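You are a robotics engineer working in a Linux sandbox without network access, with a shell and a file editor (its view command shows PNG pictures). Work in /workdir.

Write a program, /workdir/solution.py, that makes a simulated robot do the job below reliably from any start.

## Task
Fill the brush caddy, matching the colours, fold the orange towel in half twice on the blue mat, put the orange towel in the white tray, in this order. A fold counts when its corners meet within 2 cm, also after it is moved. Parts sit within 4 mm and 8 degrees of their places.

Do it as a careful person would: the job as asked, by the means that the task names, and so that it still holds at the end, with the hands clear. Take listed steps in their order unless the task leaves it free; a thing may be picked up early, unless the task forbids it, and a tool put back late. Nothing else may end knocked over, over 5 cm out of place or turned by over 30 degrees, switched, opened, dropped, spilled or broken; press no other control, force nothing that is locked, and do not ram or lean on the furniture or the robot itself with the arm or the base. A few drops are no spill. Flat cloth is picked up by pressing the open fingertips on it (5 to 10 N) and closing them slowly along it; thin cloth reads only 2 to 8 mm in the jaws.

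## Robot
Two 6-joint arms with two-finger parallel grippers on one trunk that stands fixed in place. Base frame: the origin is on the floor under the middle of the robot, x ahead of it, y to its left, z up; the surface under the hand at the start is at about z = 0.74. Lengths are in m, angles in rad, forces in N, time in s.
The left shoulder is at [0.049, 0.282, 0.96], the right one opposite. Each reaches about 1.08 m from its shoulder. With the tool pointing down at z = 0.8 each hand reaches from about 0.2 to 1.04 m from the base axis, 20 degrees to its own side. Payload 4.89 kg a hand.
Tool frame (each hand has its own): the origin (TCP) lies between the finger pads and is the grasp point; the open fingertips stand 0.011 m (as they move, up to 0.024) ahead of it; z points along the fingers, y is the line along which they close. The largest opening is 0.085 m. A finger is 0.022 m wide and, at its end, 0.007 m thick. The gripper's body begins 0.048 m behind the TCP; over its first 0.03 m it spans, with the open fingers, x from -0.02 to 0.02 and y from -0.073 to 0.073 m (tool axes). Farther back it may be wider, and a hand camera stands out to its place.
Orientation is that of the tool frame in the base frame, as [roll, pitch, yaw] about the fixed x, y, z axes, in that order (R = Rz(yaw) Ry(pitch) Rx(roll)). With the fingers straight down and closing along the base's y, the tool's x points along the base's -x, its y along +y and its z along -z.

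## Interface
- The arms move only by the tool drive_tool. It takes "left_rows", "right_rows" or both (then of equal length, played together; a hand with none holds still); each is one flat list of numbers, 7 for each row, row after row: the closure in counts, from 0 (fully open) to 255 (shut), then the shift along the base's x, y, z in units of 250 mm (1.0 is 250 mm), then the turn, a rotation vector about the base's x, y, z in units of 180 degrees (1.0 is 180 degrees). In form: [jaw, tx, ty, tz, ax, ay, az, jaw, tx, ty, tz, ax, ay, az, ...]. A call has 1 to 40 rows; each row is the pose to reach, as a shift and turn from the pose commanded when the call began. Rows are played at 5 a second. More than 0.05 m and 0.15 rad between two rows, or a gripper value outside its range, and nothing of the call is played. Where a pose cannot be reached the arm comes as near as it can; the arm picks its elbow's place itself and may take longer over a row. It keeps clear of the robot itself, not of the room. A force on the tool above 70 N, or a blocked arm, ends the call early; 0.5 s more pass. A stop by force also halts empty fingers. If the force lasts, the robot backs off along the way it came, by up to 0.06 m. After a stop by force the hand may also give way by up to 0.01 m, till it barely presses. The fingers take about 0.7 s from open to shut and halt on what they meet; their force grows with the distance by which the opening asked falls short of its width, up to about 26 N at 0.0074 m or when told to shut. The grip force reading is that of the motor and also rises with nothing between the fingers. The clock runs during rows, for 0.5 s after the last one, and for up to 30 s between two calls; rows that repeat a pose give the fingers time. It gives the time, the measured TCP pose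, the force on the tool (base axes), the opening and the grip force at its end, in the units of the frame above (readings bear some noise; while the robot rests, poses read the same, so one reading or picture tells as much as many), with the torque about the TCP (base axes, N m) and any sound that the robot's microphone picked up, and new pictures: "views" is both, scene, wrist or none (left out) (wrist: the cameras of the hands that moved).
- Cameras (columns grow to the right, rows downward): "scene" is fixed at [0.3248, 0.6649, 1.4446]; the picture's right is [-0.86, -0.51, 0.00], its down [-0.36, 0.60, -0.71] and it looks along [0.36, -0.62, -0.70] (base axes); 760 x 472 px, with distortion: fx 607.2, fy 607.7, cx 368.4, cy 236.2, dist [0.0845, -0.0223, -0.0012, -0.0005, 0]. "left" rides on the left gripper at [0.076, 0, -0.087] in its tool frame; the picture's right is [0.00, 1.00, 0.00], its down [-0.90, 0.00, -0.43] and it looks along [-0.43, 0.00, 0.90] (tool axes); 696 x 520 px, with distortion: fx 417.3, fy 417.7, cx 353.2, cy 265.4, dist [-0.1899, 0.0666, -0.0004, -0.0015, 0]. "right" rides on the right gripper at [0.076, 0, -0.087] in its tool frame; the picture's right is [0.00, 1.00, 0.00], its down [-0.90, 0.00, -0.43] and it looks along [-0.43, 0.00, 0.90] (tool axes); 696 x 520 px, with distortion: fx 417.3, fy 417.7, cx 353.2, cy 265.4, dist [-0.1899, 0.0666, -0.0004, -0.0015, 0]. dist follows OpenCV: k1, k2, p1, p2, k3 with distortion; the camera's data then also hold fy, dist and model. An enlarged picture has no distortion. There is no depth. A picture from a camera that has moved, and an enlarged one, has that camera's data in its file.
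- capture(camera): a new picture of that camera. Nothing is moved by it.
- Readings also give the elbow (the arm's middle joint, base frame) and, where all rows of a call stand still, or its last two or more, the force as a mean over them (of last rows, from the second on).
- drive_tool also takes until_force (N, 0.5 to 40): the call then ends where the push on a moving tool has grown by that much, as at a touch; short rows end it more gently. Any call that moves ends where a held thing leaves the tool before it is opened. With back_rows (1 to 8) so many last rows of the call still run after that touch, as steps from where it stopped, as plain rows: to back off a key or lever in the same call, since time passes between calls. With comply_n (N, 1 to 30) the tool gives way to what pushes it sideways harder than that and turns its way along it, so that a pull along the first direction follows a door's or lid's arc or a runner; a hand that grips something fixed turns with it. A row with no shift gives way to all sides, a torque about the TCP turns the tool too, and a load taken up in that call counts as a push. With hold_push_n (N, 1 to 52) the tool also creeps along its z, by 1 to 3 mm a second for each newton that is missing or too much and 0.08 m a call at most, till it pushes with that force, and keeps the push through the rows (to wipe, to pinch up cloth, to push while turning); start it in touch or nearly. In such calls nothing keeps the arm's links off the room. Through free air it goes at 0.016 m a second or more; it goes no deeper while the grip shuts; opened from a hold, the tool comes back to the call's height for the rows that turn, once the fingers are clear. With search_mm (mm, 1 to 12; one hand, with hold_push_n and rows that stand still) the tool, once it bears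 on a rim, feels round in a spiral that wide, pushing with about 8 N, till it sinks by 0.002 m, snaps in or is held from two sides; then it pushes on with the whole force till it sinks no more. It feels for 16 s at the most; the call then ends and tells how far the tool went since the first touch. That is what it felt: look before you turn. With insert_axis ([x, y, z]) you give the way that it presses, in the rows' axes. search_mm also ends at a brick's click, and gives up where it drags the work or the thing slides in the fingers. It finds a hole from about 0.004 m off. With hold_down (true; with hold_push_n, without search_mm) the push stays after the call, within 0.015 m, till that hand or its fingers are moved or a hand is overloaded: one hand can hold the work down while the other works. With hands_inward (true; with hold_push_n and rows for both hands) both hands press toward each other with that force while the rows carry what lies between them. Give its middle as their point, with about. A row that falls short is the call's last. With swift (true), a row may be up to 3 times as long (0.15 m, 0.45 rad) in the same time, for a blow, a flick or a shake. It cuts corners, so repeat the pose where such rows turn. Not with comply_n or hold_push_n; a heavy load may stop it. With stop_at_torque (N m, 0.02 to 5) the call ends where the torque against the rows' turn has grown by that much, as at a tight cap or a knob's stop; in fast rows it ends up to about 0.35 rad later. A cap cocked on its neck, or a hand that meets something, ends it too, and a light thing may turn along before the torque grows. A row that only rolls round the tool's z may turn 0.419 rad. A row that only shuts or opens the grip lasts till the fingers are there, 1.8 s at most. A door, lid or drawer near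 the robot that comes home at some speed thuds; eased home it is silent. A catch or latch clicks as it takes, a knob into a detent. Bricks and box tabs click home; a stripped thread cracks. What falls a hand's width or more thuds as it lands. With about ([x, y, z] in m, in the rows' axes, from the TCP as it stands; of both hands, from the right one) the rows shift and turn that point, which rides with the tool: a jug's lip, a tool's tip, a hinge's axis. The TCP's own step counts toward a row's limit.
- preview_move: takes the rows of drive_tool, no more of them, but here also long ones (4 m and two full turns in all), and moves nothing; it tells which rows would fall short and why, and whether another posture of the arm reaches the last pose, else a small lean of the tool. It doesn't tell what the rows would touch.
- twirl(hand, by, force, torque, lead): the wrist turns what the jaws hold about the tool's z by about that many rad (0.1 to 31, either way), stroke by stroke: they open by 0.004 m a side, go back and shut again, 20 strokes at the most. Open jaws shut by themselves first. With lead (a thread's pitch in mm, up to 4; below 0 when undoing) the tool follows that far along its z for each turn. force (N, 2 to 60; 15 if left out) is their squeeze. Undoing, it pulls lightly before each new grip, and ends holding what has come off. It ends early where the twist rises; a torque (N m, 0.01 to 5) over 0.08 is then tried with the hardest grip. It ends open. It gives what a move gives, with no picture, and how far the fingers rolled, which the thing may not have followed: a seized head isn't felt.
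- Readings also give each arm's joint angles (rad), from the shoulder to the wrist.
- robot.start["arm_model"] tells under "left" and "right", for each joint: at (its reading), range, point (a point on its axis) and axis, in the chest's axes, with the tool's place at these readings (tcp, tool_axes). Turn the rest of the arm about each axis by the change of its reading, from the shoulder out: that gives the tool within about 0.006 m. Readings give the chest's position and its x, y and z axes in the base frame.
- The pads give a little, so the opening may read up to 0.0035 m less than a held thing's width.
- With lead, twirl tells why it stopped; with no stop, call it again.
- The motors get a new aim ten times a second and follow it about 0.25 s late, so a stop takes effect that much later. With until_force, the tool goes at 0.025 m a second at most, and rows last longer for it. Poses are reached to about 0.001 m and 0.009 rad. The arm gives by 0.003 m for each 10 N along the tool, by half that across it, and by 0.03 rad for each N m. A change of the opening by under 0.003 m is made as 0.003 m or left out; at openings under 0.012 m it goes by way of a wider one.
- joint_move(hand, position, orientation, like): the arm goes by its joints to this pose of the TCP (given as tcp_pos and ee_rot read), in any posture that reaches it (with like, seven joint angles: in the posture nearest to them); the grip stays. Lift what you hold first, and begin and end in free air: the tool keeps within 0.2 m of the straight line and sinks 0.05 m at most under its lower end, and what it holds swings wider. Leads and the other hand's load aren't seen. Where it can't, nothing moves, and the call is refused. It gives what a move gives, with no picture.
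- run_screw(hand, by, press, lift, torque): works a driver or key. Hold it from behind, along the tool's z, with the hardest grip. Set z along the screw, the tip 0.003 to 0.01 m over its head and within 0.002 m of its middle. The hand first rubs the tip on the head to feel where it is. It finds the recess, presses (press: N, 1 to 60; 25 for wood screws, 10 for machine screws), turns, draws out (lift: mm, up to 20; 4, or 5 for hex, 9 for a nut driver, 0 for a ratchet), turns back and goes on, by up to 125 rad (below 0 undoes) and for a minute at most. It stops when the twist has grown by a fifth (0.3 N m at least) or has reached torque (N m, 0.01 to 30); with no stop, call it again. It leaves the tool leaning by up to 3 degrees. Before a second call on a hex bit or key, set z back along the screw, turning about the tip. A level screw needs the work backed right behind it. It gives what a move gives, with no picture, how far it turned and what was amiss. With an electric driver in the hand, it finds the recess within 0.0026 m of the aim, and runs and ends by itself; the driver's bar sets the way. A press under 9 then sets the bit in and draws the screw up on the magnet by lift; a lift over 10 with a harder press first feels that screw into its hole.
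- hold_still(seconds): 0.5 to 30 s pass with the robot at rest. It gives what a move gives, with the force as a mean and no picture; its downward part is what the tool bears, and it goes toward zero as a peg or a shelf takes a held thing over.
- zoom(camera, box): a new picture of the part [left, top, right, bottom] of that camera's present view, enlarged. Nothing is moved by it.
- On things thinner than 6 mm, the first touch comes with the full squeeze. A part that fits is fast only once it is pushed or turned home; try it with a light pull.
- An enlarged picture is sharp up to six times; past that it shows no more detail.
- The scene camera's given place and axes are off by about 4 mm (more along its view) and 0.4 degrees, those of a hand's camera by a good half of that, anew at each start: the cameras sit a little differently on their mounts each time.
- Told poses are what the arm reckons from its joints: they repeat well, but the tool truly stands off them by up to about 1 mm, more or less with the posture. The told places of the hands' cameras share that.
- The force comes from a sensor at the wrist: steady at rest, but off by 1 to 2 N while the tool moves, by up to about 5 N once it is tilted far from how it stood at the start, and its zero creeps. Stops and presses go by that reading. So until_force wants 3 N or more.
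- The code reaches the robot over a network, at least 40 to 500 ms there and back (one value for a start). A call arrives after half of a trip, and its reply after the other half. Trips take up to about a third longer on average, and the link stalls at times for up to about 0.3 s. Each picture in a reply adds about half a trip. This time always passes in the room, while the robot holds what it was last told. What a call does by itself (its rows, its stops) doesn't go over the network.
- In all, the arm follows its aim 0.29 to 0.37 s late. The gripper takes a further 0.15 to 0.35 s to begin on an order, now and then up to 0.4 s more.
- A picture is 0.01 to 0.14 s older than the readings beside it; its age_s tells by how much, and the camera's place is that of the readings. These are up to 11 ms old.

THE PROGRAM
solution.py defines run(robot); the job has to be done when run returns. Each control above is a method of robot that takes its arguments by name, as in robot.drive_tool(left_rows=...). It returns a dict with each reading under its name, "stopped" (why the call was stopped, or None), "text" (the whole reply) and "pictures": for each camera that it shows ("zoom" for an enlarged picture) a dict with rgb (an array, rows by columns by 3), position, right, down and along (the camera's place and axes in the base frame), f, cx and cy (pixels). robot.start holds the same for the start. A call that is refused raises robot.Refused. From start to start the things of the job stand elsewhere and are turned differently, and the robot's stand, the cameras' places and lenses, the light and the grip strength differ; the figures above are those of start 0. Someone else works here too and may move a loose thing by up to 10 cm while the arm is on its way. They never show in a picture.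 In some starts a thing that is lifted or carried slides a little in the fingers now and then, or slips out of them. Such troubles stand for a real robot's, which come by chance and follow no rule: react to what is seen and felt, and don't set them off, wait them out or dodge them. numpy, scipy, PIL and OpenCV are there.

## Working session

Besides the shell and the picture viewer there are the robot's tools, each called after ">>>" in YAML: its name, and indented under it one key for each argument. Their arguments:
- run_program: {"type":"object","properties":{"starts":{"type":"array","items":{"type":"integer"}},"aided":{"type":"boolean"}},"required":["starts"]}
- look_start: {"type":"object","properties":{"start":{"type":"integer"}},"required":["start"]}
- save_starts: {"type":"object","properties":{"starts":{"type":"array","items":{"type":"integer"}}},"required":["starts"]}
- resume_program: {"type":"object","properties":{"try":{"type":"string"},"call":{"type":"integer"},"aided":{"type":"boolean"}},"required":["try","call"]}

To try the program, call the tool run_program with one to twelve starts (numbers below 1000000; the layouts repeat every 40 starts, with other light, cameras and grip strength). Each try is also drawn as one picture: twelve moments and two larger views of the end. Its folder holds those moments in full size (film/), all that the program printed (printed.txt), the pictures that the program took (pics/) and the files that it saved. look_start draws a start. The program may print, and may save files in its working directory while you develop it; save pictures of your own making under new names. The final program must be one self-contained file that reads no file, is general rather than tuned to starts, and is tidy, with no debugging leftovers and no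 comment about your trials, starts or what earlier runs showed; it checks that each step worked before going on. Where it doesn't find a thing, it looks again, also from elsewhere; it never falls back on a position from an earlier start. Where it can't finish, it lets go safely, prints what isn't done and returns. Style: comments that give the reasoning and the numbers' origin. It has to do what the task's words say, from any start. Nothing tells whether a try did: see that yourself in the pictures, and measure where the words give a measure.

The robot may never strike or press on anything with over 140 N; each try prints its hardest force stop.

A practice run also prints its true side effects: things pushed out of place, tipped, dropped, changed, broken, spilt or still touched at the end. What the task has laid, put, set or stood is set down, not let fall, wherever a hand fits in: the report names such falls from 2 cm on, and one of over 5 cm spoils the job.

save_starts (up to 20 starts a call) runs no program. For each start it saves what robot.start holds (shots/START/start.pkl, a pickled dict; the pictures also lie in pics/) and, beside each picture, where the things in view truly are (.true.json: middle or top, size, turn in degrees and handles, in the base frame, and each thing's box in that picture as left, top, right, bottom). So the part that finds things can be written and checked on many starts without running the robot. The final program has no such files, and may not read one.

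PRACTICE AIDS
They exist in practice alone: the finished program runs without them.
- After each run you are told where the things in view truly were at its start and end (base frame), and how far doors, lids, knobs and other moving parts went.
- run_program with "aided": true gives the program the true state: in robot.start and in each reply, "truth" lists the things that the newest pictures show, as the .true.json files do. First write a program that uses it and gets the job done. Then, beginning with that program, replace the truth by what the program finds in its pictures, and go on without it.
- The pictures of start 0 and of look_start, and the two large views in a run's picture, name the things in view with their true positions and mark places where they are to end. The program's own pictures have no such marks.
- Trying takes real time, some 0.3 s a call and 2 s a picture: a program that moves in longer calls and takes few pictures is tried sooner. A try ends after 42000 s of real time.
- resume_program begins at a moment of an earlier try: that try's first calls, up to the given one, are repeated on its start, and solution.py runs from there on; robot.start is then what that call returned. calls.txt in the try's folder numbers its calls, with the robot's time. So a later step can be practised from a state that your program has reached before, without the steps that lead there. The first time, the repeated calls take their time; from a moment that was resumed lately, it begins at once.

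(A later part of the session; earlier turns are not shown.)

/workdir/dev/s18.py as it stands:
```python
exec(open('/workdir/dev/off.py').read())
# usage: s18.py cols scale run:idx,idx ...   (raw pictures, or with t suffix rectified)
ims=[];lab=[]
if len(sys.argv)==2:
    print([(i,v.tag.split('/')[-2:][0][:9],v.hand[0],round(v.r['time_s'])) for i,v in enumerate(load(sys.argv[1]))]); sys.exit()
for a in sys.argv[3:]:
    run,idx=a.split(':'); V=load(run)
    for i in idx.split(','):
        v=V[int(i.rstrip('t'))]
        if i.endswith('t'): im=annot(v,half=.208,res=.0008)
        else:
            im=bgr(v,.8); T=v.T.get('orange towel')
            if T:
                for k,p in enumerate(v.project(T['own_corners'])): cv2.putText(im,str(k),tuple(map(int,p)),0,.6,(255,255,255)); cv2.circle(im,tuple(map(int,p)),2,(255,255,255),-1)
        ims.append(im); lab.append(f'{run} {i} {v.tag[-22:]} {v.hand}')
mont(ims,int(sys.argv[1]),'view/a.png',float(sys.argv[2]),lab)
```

>>> resume_program:
  try: "029_start0"
  call: 56
  aided: true

```text
start 0: the program ran to its end; ended at 213 s after 45 calls; force stops 0; side effects: none; picture: runs/031_start0/film.png
truly, at the start (base frame, m): brush caddy middle [0.693, 0.152, 0.758], turned 3.0 degrees; red dauber brush middle [0.499, 0.161, 0.784], turned 125.0 degrees; green dauber brush middle [0.873, 0.312, 0.784], turned -97.0 degrees; yellow dauber brush middle [0.555, 0.241, 0.784], turned -149.0 degrees; black dauber brush middle [0.947, 0.185, 0.784], turned 174.0 degrees; teal bottle middle [0.586, 0.385, 0.79], turned -17.0 degrees; purple bottle middle [0.56, 0.183, 0.79], turned -91.0 degrees; orange towel middle [0.736, -0.112, 0.759], its own corners [[0.68, -0.013, 0.743], [0.654, -0.122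, 0.743], [0.731, -0.257, 0.743], [0.727, -0.036, 0.777]], 31% lying open; blue mat top [0.695, -0.08, 0.74], turned 90.0 degrees; tray top [0.655, -0.43, 0.744], turned -90.0 degrees; white tray middle [0.655, -0.43, 0.755], turned -90.0 degrees
truly, at the end (base frame, m): brush caddy middle [0.693, 0.152, 0.758], turned 3.0 degrees; red dauber brush middle [0.499, 0.161, 0.784], turned 125.0 degrees; green dauber brush middle [0.873, 0.312, 0.784], turned -97.0 degrees; yellow dauber brush middle [0.555, 0.241, 0.784], turned -149.0 degrees; black dauber brush middle [0.947, 0.185, 0.784], turned 174.0 degrees; teal bottle middle [0.586, 0.385, 0.79], turned -17.0 degrees; purple bottle middle [0.56, 0.183, 0.79], turned -91.0 degrees; orange towel middle [0.595, -0.212, 0.753], its own corners [[0.508, -0.257, 0.763], [0.508, -0.276, 0.748], [0.512, -0.277, 0.743], [0.529, -0.28, 0.743]], 26% lying open; blue mat top [0.695, -0.08, 0.74], turned 90.0 degrees; tray top [0.655, -0.43, 0.744], turned -90.0 degrees; white tray middle [0.655, -0.43, 0.755], turned -90.0 degrees
{}
t117 f2 [[1, 4], [0, -7], [2, 2], [-3, 0]] max 11 | 154x161 0.95
 z -0.1 7.3 hang 0.0109 [4, -1, -47] [-1, -3, -25] [4, -4, -9] [9, -5, -1]
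t148 f2 [[-1, 3], [-2, -9], [-3, 6], [7, -1]] max 15 | 157x160 0.94
 z 0.3 7.5 hang 0.0109 [9, 1, -47] [1, -4, -15] [14, -4, -4] [1, -5, -1]
t181 f2 [[-2, 6], [-4, -9], [-2, 2], [10, 0]] max 17 | 154x163 0.95
 z 0.1 6.8 hang 0.0101 [16, 1, -43] [3, -4, -2] [15, -4, -3] [-1, -4, 1]
t213 f2 [[-6, 16], [-6, -4], [-2, -5], [15, -8]] max 31 | 156x159 0.95
```

>>> resume_program:
  try: "029_start0"
  call: 57
  aided: true

```text
start 0: the program ran to its end; ended at 213 s after 45 calls; force stops 0; side effects: none; picture: runs/032_start0/film.png
truly, at the start (base frame, m): brush caddy middle [0.693, 0.152, 0.758], turned 3.0 degrees; red dauber brush middle [0.499, 0.161, 0.784], turned 125.0 degrees; green dauber brush middle [0.873, 0.312, 0.784], turned -97.0 degrees; yellow dauber brush middle [0.555, 0.241, 0.784], turned -149.0 degrees; black dauber brush middle [0.947, 0.185, 0.784], turned 174.0 degrees; teal bottle middle [0.586, 0.385, 0.79], turned -17.0 degrees; purple bottle middle [0.56, 0.183, 0.79], turned -91.0 degrees; orange towel middle [0.736, -0.112, 0.759], its own corners [[0.68, -0.013, 0.743], [0.654, -0.122, 0.743], [0.731, -0.257, 0.743], [0.727, -0.036, 0.777]], 31% lying open; blue mat top [0.695, -0.08, 0.74], turned 90.0 degrees; tray top [0.655, -0.43, 0.744], turned -90.0 degrees; white tray middle [0.655, -0.43, 0.755], turned -90.0 degrees
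truly, at the end (base frame, m): brush caddy middle [0.693, 0.152, 0.758], turned 3.0 degrees; red dauber brush middle [0.499, 0.161, 0.784], turned 125.0 degrees; green dauber brush middle [0.873, 0.312, 0.784], turned -97.0 degrees; yellow dauber brush middle [0.555, 0.241, 0.784], turned -149.0 degrees; black dauber brush middle [0.947, 0.185, 0.784], turned 174.0 degrees; teal bottle middle [0.586, 0.385, 0.79], turned -17.0 degrees; purple bottle middle [0.56, 0.183, 0.79], turned -91.0 degrees; orange towel middle [0.559, -0.224, 0.752], its own corners [[0.503, -0.304, 0.76], [0.507, -0.315, 0.756], [0.501, -0.305, 0.745], [0.474, -0.29, 0.743]], 28% lying open; blue mat top [0.695, -0.08, 0.74], turned 90.0 degrees; tray top [0.655, -0.43, 0.744], turned -90.0 degrees; white tray middle [0.655, -0.43, 0.755], turned -90.0 degrees
{'w': 0.07, 'l0': 0.2, 'l1': 0.2, 'slide': 0.01}
t118 f2 [[1, 4], [0, -7], [2, 2], [-3, 0]] max 11 | 154x161 0.95
 z -1.6 8.4 hang 0.0104 [9, 1, -46] [-2, -3, -25] [4, -4, -9] [8, -5, -1]
t150 f2 [[-4, 5], [0, -7], [3, -1], [1, 3]] max 13 | 156x162 0.94
 z -1.6 8.8 hang 0.0104 [8, -5, -44] [0, -4, -20] [3, -4, -8] [7, -5, 0]
t182 f2 [[3, 3], [7, -9], [2, -2], [-10, 8]] max 24 | 161x160 0.94
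 z -1.5 8.3 hang 0.0112 [4, -3, -44] [-7, -5, -25] [2, -5, -5] [19, -6, 2]
t213 f2 [[7, -1], [11, -12], [5, -2], [-22, 14]] max 41 | 173x163 0.88
```

>>> resume_program:
  try: "029_start0"
  call: 58
  aided: true

```text
start 0: the program crashed; ended at 181 s after 33 calls; force stops 1, the hardest at 70 N; side effects: none; picture: runs/033_start0/film.png
truly, at the start (base frame, m): brush caddy middle [0.693, 0.152, 0.758], turned 3.0 degrees; red dauber brush middle [0.499, 0.161, 0.784], turned 125.0 degrees; green dauber brush middle [0.873, 0.312, 0.784], turned -97.0 degrees; yellow dauber brush middle [0.555, 0.241, 0.784], turned -149.0 degrees; black dauber brush middle [0.947, 0.185, 0.784], turned 174.0 degrees; teal bottle middle [0.586, 0.385, 0.79], turned -17.0 degrees; purple bottle middle [0.56, 0.183, 0.79], turned -91.0 degrees; orange towel middle [0.736, -0.112, 0.759], its own corners [[0.68, -0.013, 0.743], [0.654, -0.122, 0.743], [0.731, -0.257, 0.743], [0.727, -0.036, 0.777]], 31% lying open; blue mat top [0.695, -0.08, 0.74], turned 90.0 degrees; tray top [0.655, -0.43, 0.744], turned -90.0 degrees; white tray middle [0.655, -0.43, 0.755], turned -90.0 degrees
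truly, at the end (base frame, m): brush caddy middle [0.693, 0.152, 0.758], turned 3.0 degrees; red dauber brush middle [0.499, 0.161, 0.784], turned 125.0 degrees; green dauber brush middle [0.873, 0.312, 0.784], turned -97.0 degrees; yellow dauber brush middle [0.555, 0.241, 0.784], turned -149.0 degrees; black dauber brush middle [0.947, 0.185, 0.784], turned 174.0 degrees; teal bottle middle [0.586, 0.385, 0.79], turned -17.0 degrees; purple bottle middle [0.56, 0.183, 0.79], turned -91.0 degrees; orange towel middle [0.573, -0.207, 0.754], its own corners [[0.515, -0.282, 0.764], [0.522, -0.298, 0.756], [0.52, -0.286, 0.75], [0.519, -0.302, 0.743]], 25% lying open; blue mat top [0.695, -0.08, 0.74], turned 90.0 degrees; tray top [0.655, -0.43, 0.744], turned -90.0 degrees; white tray middle [0.655, -0.43, 0.755], turned -90.0 degrees
{'mode': 'ends', 'w': 0.06, 'l0': 0.15, 'l1': 0.4, 'slide': 0.02}
t119 f2 [[1, 4], [0, -7], [2, 2], [-3, 0]] max 11 | 154x161 0.95
 z 0.1 7.7 hang 0.0123 [22, 15, -37] [22, 1, -46] [23, -15, -17] [23, -18, 3]
t148 f2 [[-1, 7], [-2, -6], [4, 4], [0, -5]] max 13 | 150x159 0.92
 z 0.8 7.4 hang 0.0115 [27, 13, -29] [21, 0, -37] [19, -4, -28] [22, -17, 2]
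t179 f2 [[-4, 10], [3, -6], [1, 6], [0, -10]] max 20 | 151x157 0.93
Traceback (most recent call last):
  File "solution.py", line 1773, in run
    cycle(job,h,**VAR[V])
    ~~~~~^^^^^^^^^^^^^^^^
  File "solution.py", line 1751, in cycle
    rig.go(hand,at(a,.85,l0,w),at(a,z0+.02,l0,w),opening=w,rest=1)
    ~~~~~~^^^^^^^^^^^^^^^^^^^^^^^^^^^^^^^^^^^^^^^^^^^^^^^^^^^^^^^^
  File "solution.py", line 417, in go
    return self.move({hand: [(pose, opening) for pose in poses or [None]]}, **options)
           ~~~~~~~~~^^^^^^^^^^^^^^^^^^^^^^^^^^^^^^^^^^^^^^^^^^^^^^^^^^^^^^^^^^^^^^^^^^
  File "solution.py", line 1710, in move
    out=om(s,paths,*a,**k)
  File "solution.py", line 406, in move
    raise Failed(self.reading["stopped"] or "a hand didn't get where it was sent")
<run_path>.Failed: stopped in row 6 (right hand): the force on the tool passed its limit at 70 N (the readings are from after the stop); the commanded pose is now the measured one
```

```bash
cd /workdir && python dev/s18.py 4 .75 024_start11:15,19t,20t 024_start0:9t
```

```text
(no output)
```

View /workdir/view/a.png

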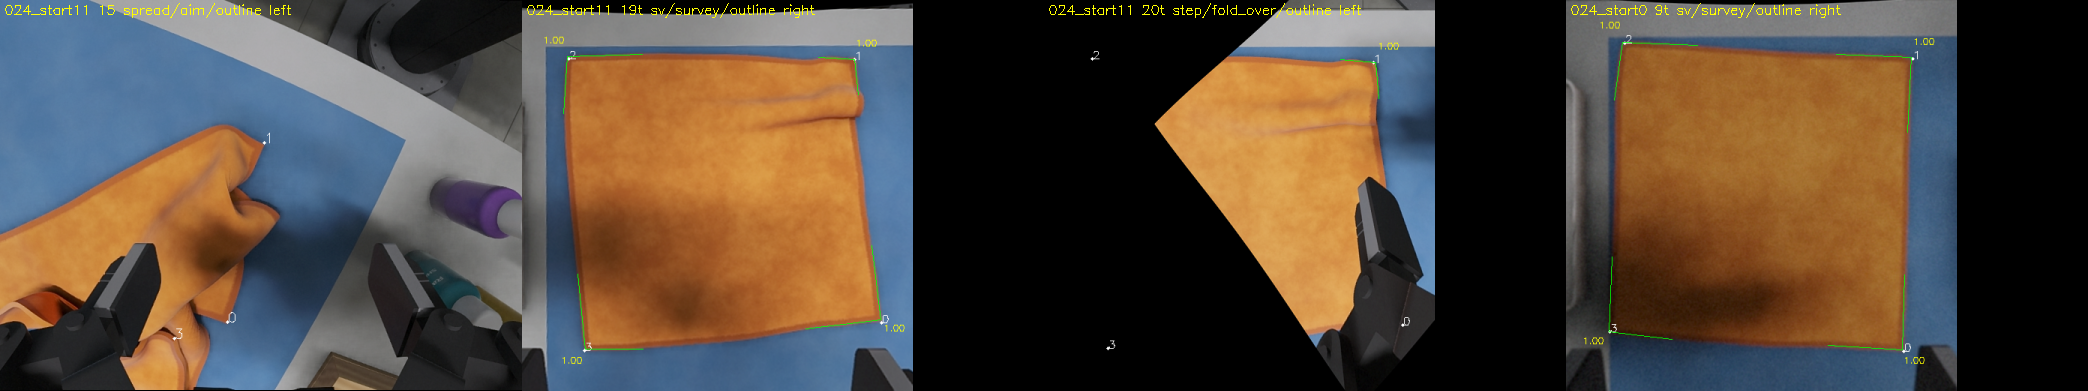

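```bash
cd /workdir && wc -l src/*.py dev/*.py && cat src/a_base.py src/b_rig.py
```

```text
   240 src/a_base.py
   184 src/b_rig.py
   253 src/c_caddyvision.py
   399 src/d_caddy.py
   162 src/e_towelvision.py
   457 src/f_towel.py
    19 dev/c1.py
    25 dev/e1.py
    26 dev/e2.py
    28 dev/e3.py
    17 dev/e4.py
    21 dev/e5.py
     3 dev/e6.py
    20 dev/e7.py
     3 dev/e8.py
    28 dev/geo.py
    48 dev/hooks.py
   243 dev/lib0.py
    17 dev/mont.py
    42 dev/off.py
    11 dev/s1.py
     6 dev/s10.py
    30 dev/s11.py
    21 dev/s12.py
    20 dev/s13.py
     8 dev/s14.py
    15 dev/s15.py
    15 dev/s16.py
     5 dev/s17.py
    16 dev/s18.py
     9 dev/s19.py
    17 dev/s2.py
     7 dev/s20.py
     5 dev/s3.py
    18 dev/s4.py
    23 dev/s5.py
    43 dev/s6.py
    18 dev/s7.py
    13 dev/s8.py
     8 dev/s9.py
    13 dev/t1.py
    15 dev/t2.py
    28 dev/t3.py
    45 dev/t4.py
     7 dev/t5.py
    44 dev/t6.py
    17 dev/t7.py
    17 dev/t8.py
     9 dev/t9.py
    30 dev/tail1.py
    22 dev/tail2.py
    24 dev/tail3.py
    21 dev/tail4.py
    18 dev/x1.py
    30 dev/x2.py
    34 dev/x3.py
  2917 total
"""Fill the brush caddy, fold the orange towel twice on the mat, put it in the tray.

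Everything is found with the two wrist cameras. Lengths are in m, angles in rad,
places in the base frame.
"""
import itertools

import cv2
import numpy as np
from scipy import ndimage, optimize
from scipy.spatial.transform import Rotation

HANDS = ("left", "right")
SIGN = {"left": 1, "right": -1}     # of y on each hand's side
TABLE = 0.74        # height of the table; mat and table are flush
OPEN = 0.085        # largest opening of the jaws
UP = np.array([0.0, 0.0, 1.0])


class Failed(Exception):
    """A step did not work; the text says what was seen or felt."""


# ---------------------------------------------------------------- geometry

def unit(v):
    v = np.asarray(v, float)
    return v / np.maximum(np.linalg.norm(v, axis=-1, keepdims=True), 1e-9)


def heading(angle):
    return np.stack([np.cos(angle), np.sin(angle)], -1)


def bearing(v):
    return float(np.arctan2(v[1], v[0]))


def left_of(v):
    v = np.asarray(v, float)
    return np.stack([-v[..., 1], v[..., 0]], -1)


def wrap(angle, about=0.0):
    """The same angle, within half a turn of `about`."""
    return (angle - about + np.pi) % (2 * np.pi) - np.pi + about


def at_height(xy, z):
    xy = np.asarray(xy, float)[..., :2]
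    z = np.asarray(z, float)
    shape = np.broadcast_shapes(xy.shape[:-1], z.shape)
    return np.concatenate([np.broadcast_to(xy, shape + (2,)),
                           np.broadcast_to(z, shape)[..., None]], -1)


def distance(a, b):
    """Distance as seen from above."""
    return np.linalg.norm(np.asarray(a)[..., :2] - np.asarray(b)[..., :2], axis=-1)


def ramp(x, zero, one):
    """A soft threshold: 0 at `zero`, 1 at `one`."""
    return np.clip((x - zero) / (one - zero), 0, 1)


def tip_ahead(opening):
    """How far the fingertips stand ahead of the TCP (felt on the table at these openings)."""
    return float(np.interp(opening, [0, 0.025, 0.045, 0.065, OPEN],
                           [0.0245, 0.024, 0.0221, 0.018, 0.0113]))


class Pose:
    """A TCP place with the fingers down, turned by `yaw`, then leant.

    At yaw 0 the jaws close along y and the camera is on the robot's side. The fingers point
    toward the level vector `lean`, whose length is the angle. With `ahead`, `pos` is the
    place of the point that far along the fingers instead of the TCP's.
    """

    def __init__(self, pos, yaw=0.0, lean=(0.0, 0.0), ahead=0.0):
        self.yaw = float(yaw)
        self.lean = np.array(lean, float)
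        turn = Rotation.from_rotvec([self.lean[1], -self.lean[0], 0])
        turn = turn * Rotation.from_rotvec(UP * yaw)
        self.rot = turn.as_matrix() @ np.diag([-1.0, 1.0, -1.0])
        self.pos = np.array(pos, float) - ahead * self.rot[:, 2]

    @staticmethod
    def of(pos, rot, near_yaw):
        fingers = rot[:, 2]
        lean = unit(fingers[:2]) * np.arccos(np.clip(-fingers[2], -1, 1))
        across = Rotation.from_rotvec([-lean[1], lean[0], 0]).apply(rot[:, 1])
        return Pose(pos, wrap(bearing(across) - np.pi / 2, near_yaw), lean)

    def point(self, ahead):
        return self.pos + ahead * self.rot[:, 2]

    def shifted(self, by):
        return Pose(self.pos + by, self.yaw, self.lean)

    def toward(self, other, part):
        return Pose(self.pos + part * (other.pos - self.pos),
                    self.yaw + part * (other.yaw - self.yaw),
                    self.lean + part * (other.lean - self.lean))


def climb(score, start, steps, rounds=4):
    """Hill climbing on a grid that is halved `rounds` times. Gives the best place and score."""
    best, steps = np.array(start, float), np.array(steps, float)
    top = score(best)
    for _ in range(rounds):
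        for _ in range(12):
            trials = [best + sign * step for step in np.diag(steps) for sign in (-1, 1)]
            values = [score(trial) for trial in trials]
            if max(values) <= top:
                break
            best, top = trials[int(np.argmax(values))], max(values)
        steps = steps / 2
    return best, top


# ---------------------------------------------------------------- pictures

# Hue (degrees), its tolerance and the least saturation of each colour after white balance,
# measured on the things themselves under many lights.
COLOURS = {
    "red": (2, 11, 0.28), "yellow": (46, 7, 0.46), "green": (130, 26, 0.18),
    "teal": (185, 15, 0.2), "purple": (274, 26, 0.2),
    "wood": (34, 8, 0.25), "blue": (213, 12, 0.35), "orange": (20, 16, 0.5),
}


def white_balance(rgb):
    """The camera's colour cast, taken from the grey table that fills most of a first picture."""
    pixels = rgb[::4, ::4].reshape(-1, 3).astype(float) + 1
    cast = np.ones(3)
    for greyness in (0.3, 0.15, 0.08):
        even = pixels / cast
        grey = (even.min(1) > (1 - greyness) * even.max(1)) & (even.max(1) > 50)
        if grey.sum() > 200:
            cast = np.median(pixels[grey] / pixels[grey].mean(1, keepdims=True), 0)
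    return cast


def finger_boxes(opening):
    """Boxes (tool axes: low corner, high corner) round the finger on the tool's +y side."""
    half, tip = opening / 2, tip_ahead(opening)
    return [((-0.011, half, tip - 0.04), (0.011, half + 0.008, tip)),
            ((-0.011, half, tip - 0.05), (0.011, half + 0.015, tip - 0.018)),
            ((-0.018, max(half - 0.012, 0), tip - 0.075), (0.018, half + 0.03, tip - 0.043))]


class View:
    """One picture of a wrist camera, with the means to look up places of the room in it."""

    def __init__(self, picture, tool, opening, cast, shift):
        self.tool = tool
        self.origin = np.array(picture["position"]) + tool.rot @ shift
        self.axes = np.array([picture["right"], picture["down"], picture["along"]])
        self.focal = np.array([picture["f"], picture["fy"]])
        self.centre = np.array([picture["cx"], picture["cy"]])
        self.dist = np.array(picture["dist"], float)
        self.rgb = (picture["rgb"] / cast).astype(np.float32)
        soft = cv2.GaussianBlur(self.rgb, (0, 0), 0.8)
        self.hue, self.sat, self.val = cv2.split(cv2.cvtColor(soft, cv2.COLOR_RGB2HSV))
        # In logarithms an edge is as strong in a shadow as in the light; the 8 tames the grain.
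        self.log = np.log(soft + 8)
        self.free = np.ones(self.hue.shape, np.float32)
        for (low, high), side in itertools.product(finger_boxes(opening), (1, -1)):
            corners = np.array(list(itertools.product(*zip(low, high)))) * [1, side, 1]
            self.hide(tool.pos + corners @ tool.rot.T, 6)

    def hide(self, points, rim=0):
        """Leave out what lies in or behind the hull of these points, and `rim` pixels more."""
        pixels = self.project(points)
        hull = cv2.convexHull(pixels.round().astype(np.int32))
        if np.abs(pixels).max() < 5000:
            cv2.fillConvexPoly(self.free, hull, 0)
            cv2.polylines(self.free, [hull], True, 0, 2 * rim + 1)

    def project(self, points):
        seen = (np.asarray(points, float) - self.origin) @ self.axes.T
        flat = seen[..., :2] / np.maximum(seen[..., 2:], 1e-3)
        x, y = flat[..., 0], flat[..., 1]
        r2 = np.minimum(x * x + y * y, 2.0)     # the lens formula holds only inside the picture
        k1, k2, p1, p2, k3 = self.dist
        radial = 1 + r2 * (k1 + r2 * (k2 + r2 * k3))
        skew = np.stack([2 * p1 * x * y + p2 * (r2 + 2 * x * x),
                         2 * p2 * x * y + p1 * (r2 + 2 * y * y)], -1)
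        bent = flat * radial[..., None] + skew * (r2 < 2.0)[..., None]
        return np.clip(bent * self.focal + self.centre, -1e4, 1e4)

    def sample(self, image, points):
        """The values of `image` where these places of the room appear; 0 outside the picture."""
        pixels = self.project(points)
        rows, cols = pixels[..., 1].ravel(), pixels[..., 0].ravel()
        layers = image.reshape(image.shape[:2] + (-1,))
        values = [ndimage.map_coordinates(layers[..., k], [rows, cols], order=1)
                  for k in range(layers.shape[2])]
        return np.stack(values, -1).reshape(pixels.shape[:-1] + image.shape[2:])

    def colour(self, name):
        """For each pixel, from 0 to 1, how well it has this colour."""
        if name in ("black", "dark"):
            grey = self.val[(self.sat < 0.15) & (self.free > 0)]
            share = self.val / (np.percentile(grey, 70) if grey.size > 500 else np.median(self.val))
            has = ramp(share, 0.5, 0.25) * ramp(self.sat, 0.45, 0.3)
            return (has if name == "black" else ramp(share, 0.35, 0.2)).astype(np.float32)
        hue, tolerance, least = COLOURS[name]
        off = np.abs((self.hue - hue + 180) % 360 - 180)
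        return ramp(off, 1.25 * tolerance, 0.75 * tolerance) * ramp(self.sat, 0.7 * least, least)

    def edge(self, points, normals):
        """Strength of the colour step across an outline, at each of its points (0 to 1)."""
        pixel = np.linalg.norm(points - self.origin, axis=-1, keepdims=True) / self.focal[0]
        sides = np.stack([points + normals * pixel, points - normals * pixel])
        outer, inner = self.sample(self.log, sides)
        step = np.linalg.norm(outer - inner, axis=-1)
        return step / (step + 0.4) * self.sample(self.free, sides).min(0)


class Grid:
    """A square of the table as seen from above; rows run along x, columns along y."""

    def __init__(self, centre, half, step):
        self.step = step
        ticks = np.arange(-round(half / step), round(half / step) + 1) * step
        self.xy = np.stack(np.meshgrid(ticks, ticks, indexing="ij"), -1) + centre[:2]

    def best(self, score):
        index = np.unravel_index(np.argmax(score), score.shape)
        return self.xy[index], float(score[index])

    def match(self, image, template):
        """The mean of image times template, with the template's middle on each cell."""
        kernel = (template / np.abs(template).sum()).astype(np.float32)
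        return cv2.filter2D(image.astype(np.float32), -1, kernel, borderType=cv2.BORDER_CONSTANT)


def camera_shift(view):
    """How far (tool axes) the camera truly stands off its told place, and how sure that is.

    The told place is off by up to 4 mm, more than a hole's play. The open fingers are always
    in view, dark against the table, so their outline is slid to where the picture has it.
    """
    # Corners of a pad's outline, fitted to many pictures, and each side's outward direction.
    front, back, tip, inner, outer = 0.0086, -0.0108, 0.0118, 0.0426, 0.0507
    sides = np.array([((front, inner, tip), (front, outer, tip), (1, 0, 1)),
                      ((front, inner, tip), (back, inner, tip), (0, -1, 1)),
                      ((back, inner, tip), (back, inner, tip - 0.036), (-1, -1, 0)),
                      ((front, outer, tip), (front, outer, tip - 0.012), (1, 1, 0))])
    sides = np.concatenate([sides, sides * [1, -1, 1]]) @ view.tool.rot.T
    part = np.linspace(0.15, 0.85, 8)[:, None, None]
    points = view.tool.pos + sides[:, 0] + part * (sides[:, 1] - sides[:, 0])
    rays = unit(points - view.origin)
    normals = unit(sides[:, 2] - rays * np.sum(sides[:, 2] * rays, -1, keepdims=True))
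    brightness = view.log.mean(2)

    def score(shift, width):
        moved = points - view.tool.rot @ shift
        both = np.stack([moved + width * normals, moved - width * normals])
        outside, inside = view.sample(brightness, both)
        return np.clip(outside - inside, 0, 1.2).mean()

    coarse = itertools.product(np.arange(-0.006, 0.0061, 0.0015), repeat=3)
    shift = max(coarse, key=lambda trial: score(trial, 0.001))
    shift, _ = climb(lambda trial: score(trial, 0.0007), shift, [0.0007] * 3, 2)
    return climb(lambda trial: score(trial, 0.0003), shift, [0.0004] * 3, 4)


# ---------------------------------------------------------------- the robot

WRIST = 0.242       # from the TCP back to the wrist's middle, by the arm model


class Rig:
    """The two arms: moves along poses, reads the hands and takes calibrated pictures."""

    def __init__(self, robot):
        self.robot = robot
        self.reading = robot.start
        self.far_limit = np.inf     # the x that a raised wrist must not pass
        self.asked, self.axis, self.cast, self.shift, self.sure = {}, {}, {}, {}, {}
        for hand in HANDS:
            self.asked[hand] = self.opening(hand) if self.opening(hand) > 0.012 else 0.0
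            first_joint = robot.start["arm_model"][hand]["point"][0]
            self.axis[hand] = np.add(robot.start["chest position"], first_joint)
            self.cast[hand] = white_balance(robot.start["pictures"][hand]["rgb"])
            self.shift[hand], self.sure[hand] = np.zeros(3), 0.0

    def pose(self, hand):
        rot = Rotation.from_euler("xyz", self.reading[hand + "_ee_rot"]).as_matrix()
        joints = self.reading[hand + "_joint angles"]
        # The last joint less the first is about the yaw with its whole turns; the arms are mirrored.
        return Pose.of(self.reading[hand + "_tcp_pos"], rot, SIGN[hand] * (joints[6] - joints[0]))

    def opening(self, hand):
        return self.reading[hand + "_grip_width"]

    def force(self, hand):
        return np.array(self.reading[hand + "_contact_force"])

    def outward(self, hand, xy):
        return unit(np.asarray(xy)[:2] - self.axis[hand][:2])

    def spare_reach(self, hand, pose):
        """How much farther the arm could stretch at this pose. Lengths are the arm model's."""
        wrist = pose.point(-WRIST)
        out = self.outward(hand, wrist)
        pitch = np.arctan2(pose.rot[:2, 2] @ out, -pose.rot[2, 2])
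        level = np.sqrt(max(distance(wrist, self.axis[hand]) ** 2 - 0.127 ** 2, 0))
        rise = wrist[2] - self.axis[hand][2]
        return 0.817 - np.hypot(level - 0.1 * np.cos(pitch), rise - 0.1 * np.sin(pitch))

    def spare_fold(self, hand, pose):
        """How much nearer the wrist could come before the arm meets its own shoulder."""
        wrist = pose.point(-WRIST)
        return distance(wrist, self.axis[hand]) - np.interp(wrist[2], [1.0, 1.3], [0.27, 0.21])

    def fits(self, hand, pose):
        wrist = pose.point(-WRIST)
        return (self.spare_reach(hand, pose) > 0.012 and self.spare_fold(hand, pose) > 0.008
                and (wrist[0] < self.far_limit or wrist[2] < 1.2))

    def reaching(self, hand, pos, yaw=0.0, lean=(0.0, 0.0), ahead=0.0):
        """This pose, leant outward or inward as far as the arm needs to get there."""
        outward = self.outward(hand, pos) * (1 if distance(pos, self.axis[hand]) > 0.4 else -1)
        for more in np.arange(0, 1.0, 0.025):
            pose = Pose(pos, yaw, lean + more * outward, ahead)
            if self.fits(hand, pose):
                break
        return pose

    def view(self, hand):
        """The picture of the last reply if it has one of this hand, else a new one."""
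        picture = (self.reading.get("pictures") or {}).get(hand)
        if picture is None:
            picture = self.robot.capture(camera=hand)["pictures"][hand]
        state = picture, self.pose(hand), self.opening(hand), self.cast[hand]
        if self.opening(hand) > OPEN - 0.0005 and self.sure[hand] < 0.8:
            shift, sure = camera_shift(View(*state, np.zeros(3)))
            if sure > max(self.sure[hand], 0.5):
                self.shift[hand], self.sure[hand] = shift, sure
        return View(*state, self.shift[hand])

    def rows(self, paths, speed, turn, least=1):
        """Cut the legs into rows, each a pose and an opening for every hand, kept in step."""
        now = {hand: (self.pose(hand), self.asked[hand]) for hand in paths}
        rows = []
        for leg in zip(*paths.values()):
            goal, count = {}, least
            for hand, (pose, opening) in zip(paths, leg):
                old, asked = now[hand]
                pose = pose or old
                goal[hand] = (pose, asked if opening is None else opening)
                angle = np.hypot(pose.yaw - old.yaw, np.linalg.norm(pose.lean - old.lean))
                seconds = max(np.linalg.norm(pose.pos - old.pos) / speed, angle / turn)
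                count = max(count, int(np.ceil(5 * seconds - 1e-6)))
            for part in np.arange(1, count + 1) / count:
                rows.append({hand: (now[hand][0].toward(goal[hand][0], part),
                                    now[hand][1] + part * (goal[hand][1] - now[hand][1]))
                             for hand in paths})
            now = goal
        return rows

    def can(self, paths):
        """Would the arms get along these paths, clear of the body and of each other?"""
        rows = self.rows(paths, speed=2.5, turn=5.0)
        try:
            reply = self.robot.preview_move(**{hand + "_rows": [
                number for row in rows for number in self.row(self.pose(hand), *row[hand])]
                for hand in paths})
        except self.robot.Refused:
            return False
        return "fall short" not in reply["text"]

    def move(self, paths, speed=0.24, turn=0.7, least=1, rest=0, roughly=False, **options):
        """Take each hand through its list of (pose, opening); None keeps either as it is.

        A leg takes `least` rows or more, and `rest` rows end the path. The top speeds are just
        under the 0.05 m and 0.15 rad that a row may have. A move by feel gives whether it was
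        stopped; any other has to arrive, unless `roughly` will do.
        """
        rows = self.rows(paths, speed, turn, least)
        rows += rows[-1:] * rest
        base = {hand: self.pose(hand) for hand in paths}
        by_feel = "until_force" in options or "hold_push_n" in options
        while rows:
            # A call has 40 rows at most; its turns stay under half a turn to be unambiguous.
            call = list(itertools.takewhile(
                lambda row: all(abs(row[hand][0].yaw - base[hand].yaw) < 2.5 for hand in paths),
                rows[:40]))
            rows = rows[len(call):]
            arguments = {key: value for key, value in options.items()
                         if key != "views" or not rows}
            for hand in paths:
                arguments[hand + "_rows"] = [
                    number for row in call for number in self.row(base[hand], *row[hand])]
                base[hand], self.asked[hand] = call[-1][hand]
            self.reading = self.robot.drive_tool(**arguments)
            short = max(np.linalg.norm(self.pose(hand).pos - base[hand].pos) for hand in paths)
            if self.reading["stopped"] or (short > 0.012 and not by_feel):
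                if by_feel or roughly:
                    return True
                raise Failed(self.reading["stopped"] or "a hand didn't get where it was sent")
        return False

    @staticmethod
    def row(base, pose, opening):
        jaw = round(255 * (1 - min(opening, OPEN) / OPEN))
        turn = Rotation.from_matrix(pose.rot @ base.rot.T).as_rotvec()
        return [jaw, *map(float, (pose.pos - base.pos) / 0.25), *map(float, turn / np.pi)]

    def go(self, hand, *poses, opening=None, **options):
        """One hand through these poses; the opening changes on the first leg."""
        return self.move({hand: [(pose, opening) for pose in poses or [None]]}, **options)

    def look(self, hand, *poses, opening=None):
        """Go there, come to rest so that picture and pose agree, and take a picture."""
        self.go(hand, *poses, opening=opening, rest=1, roughly=True, views="wrist")
        return self.view(hand)
```

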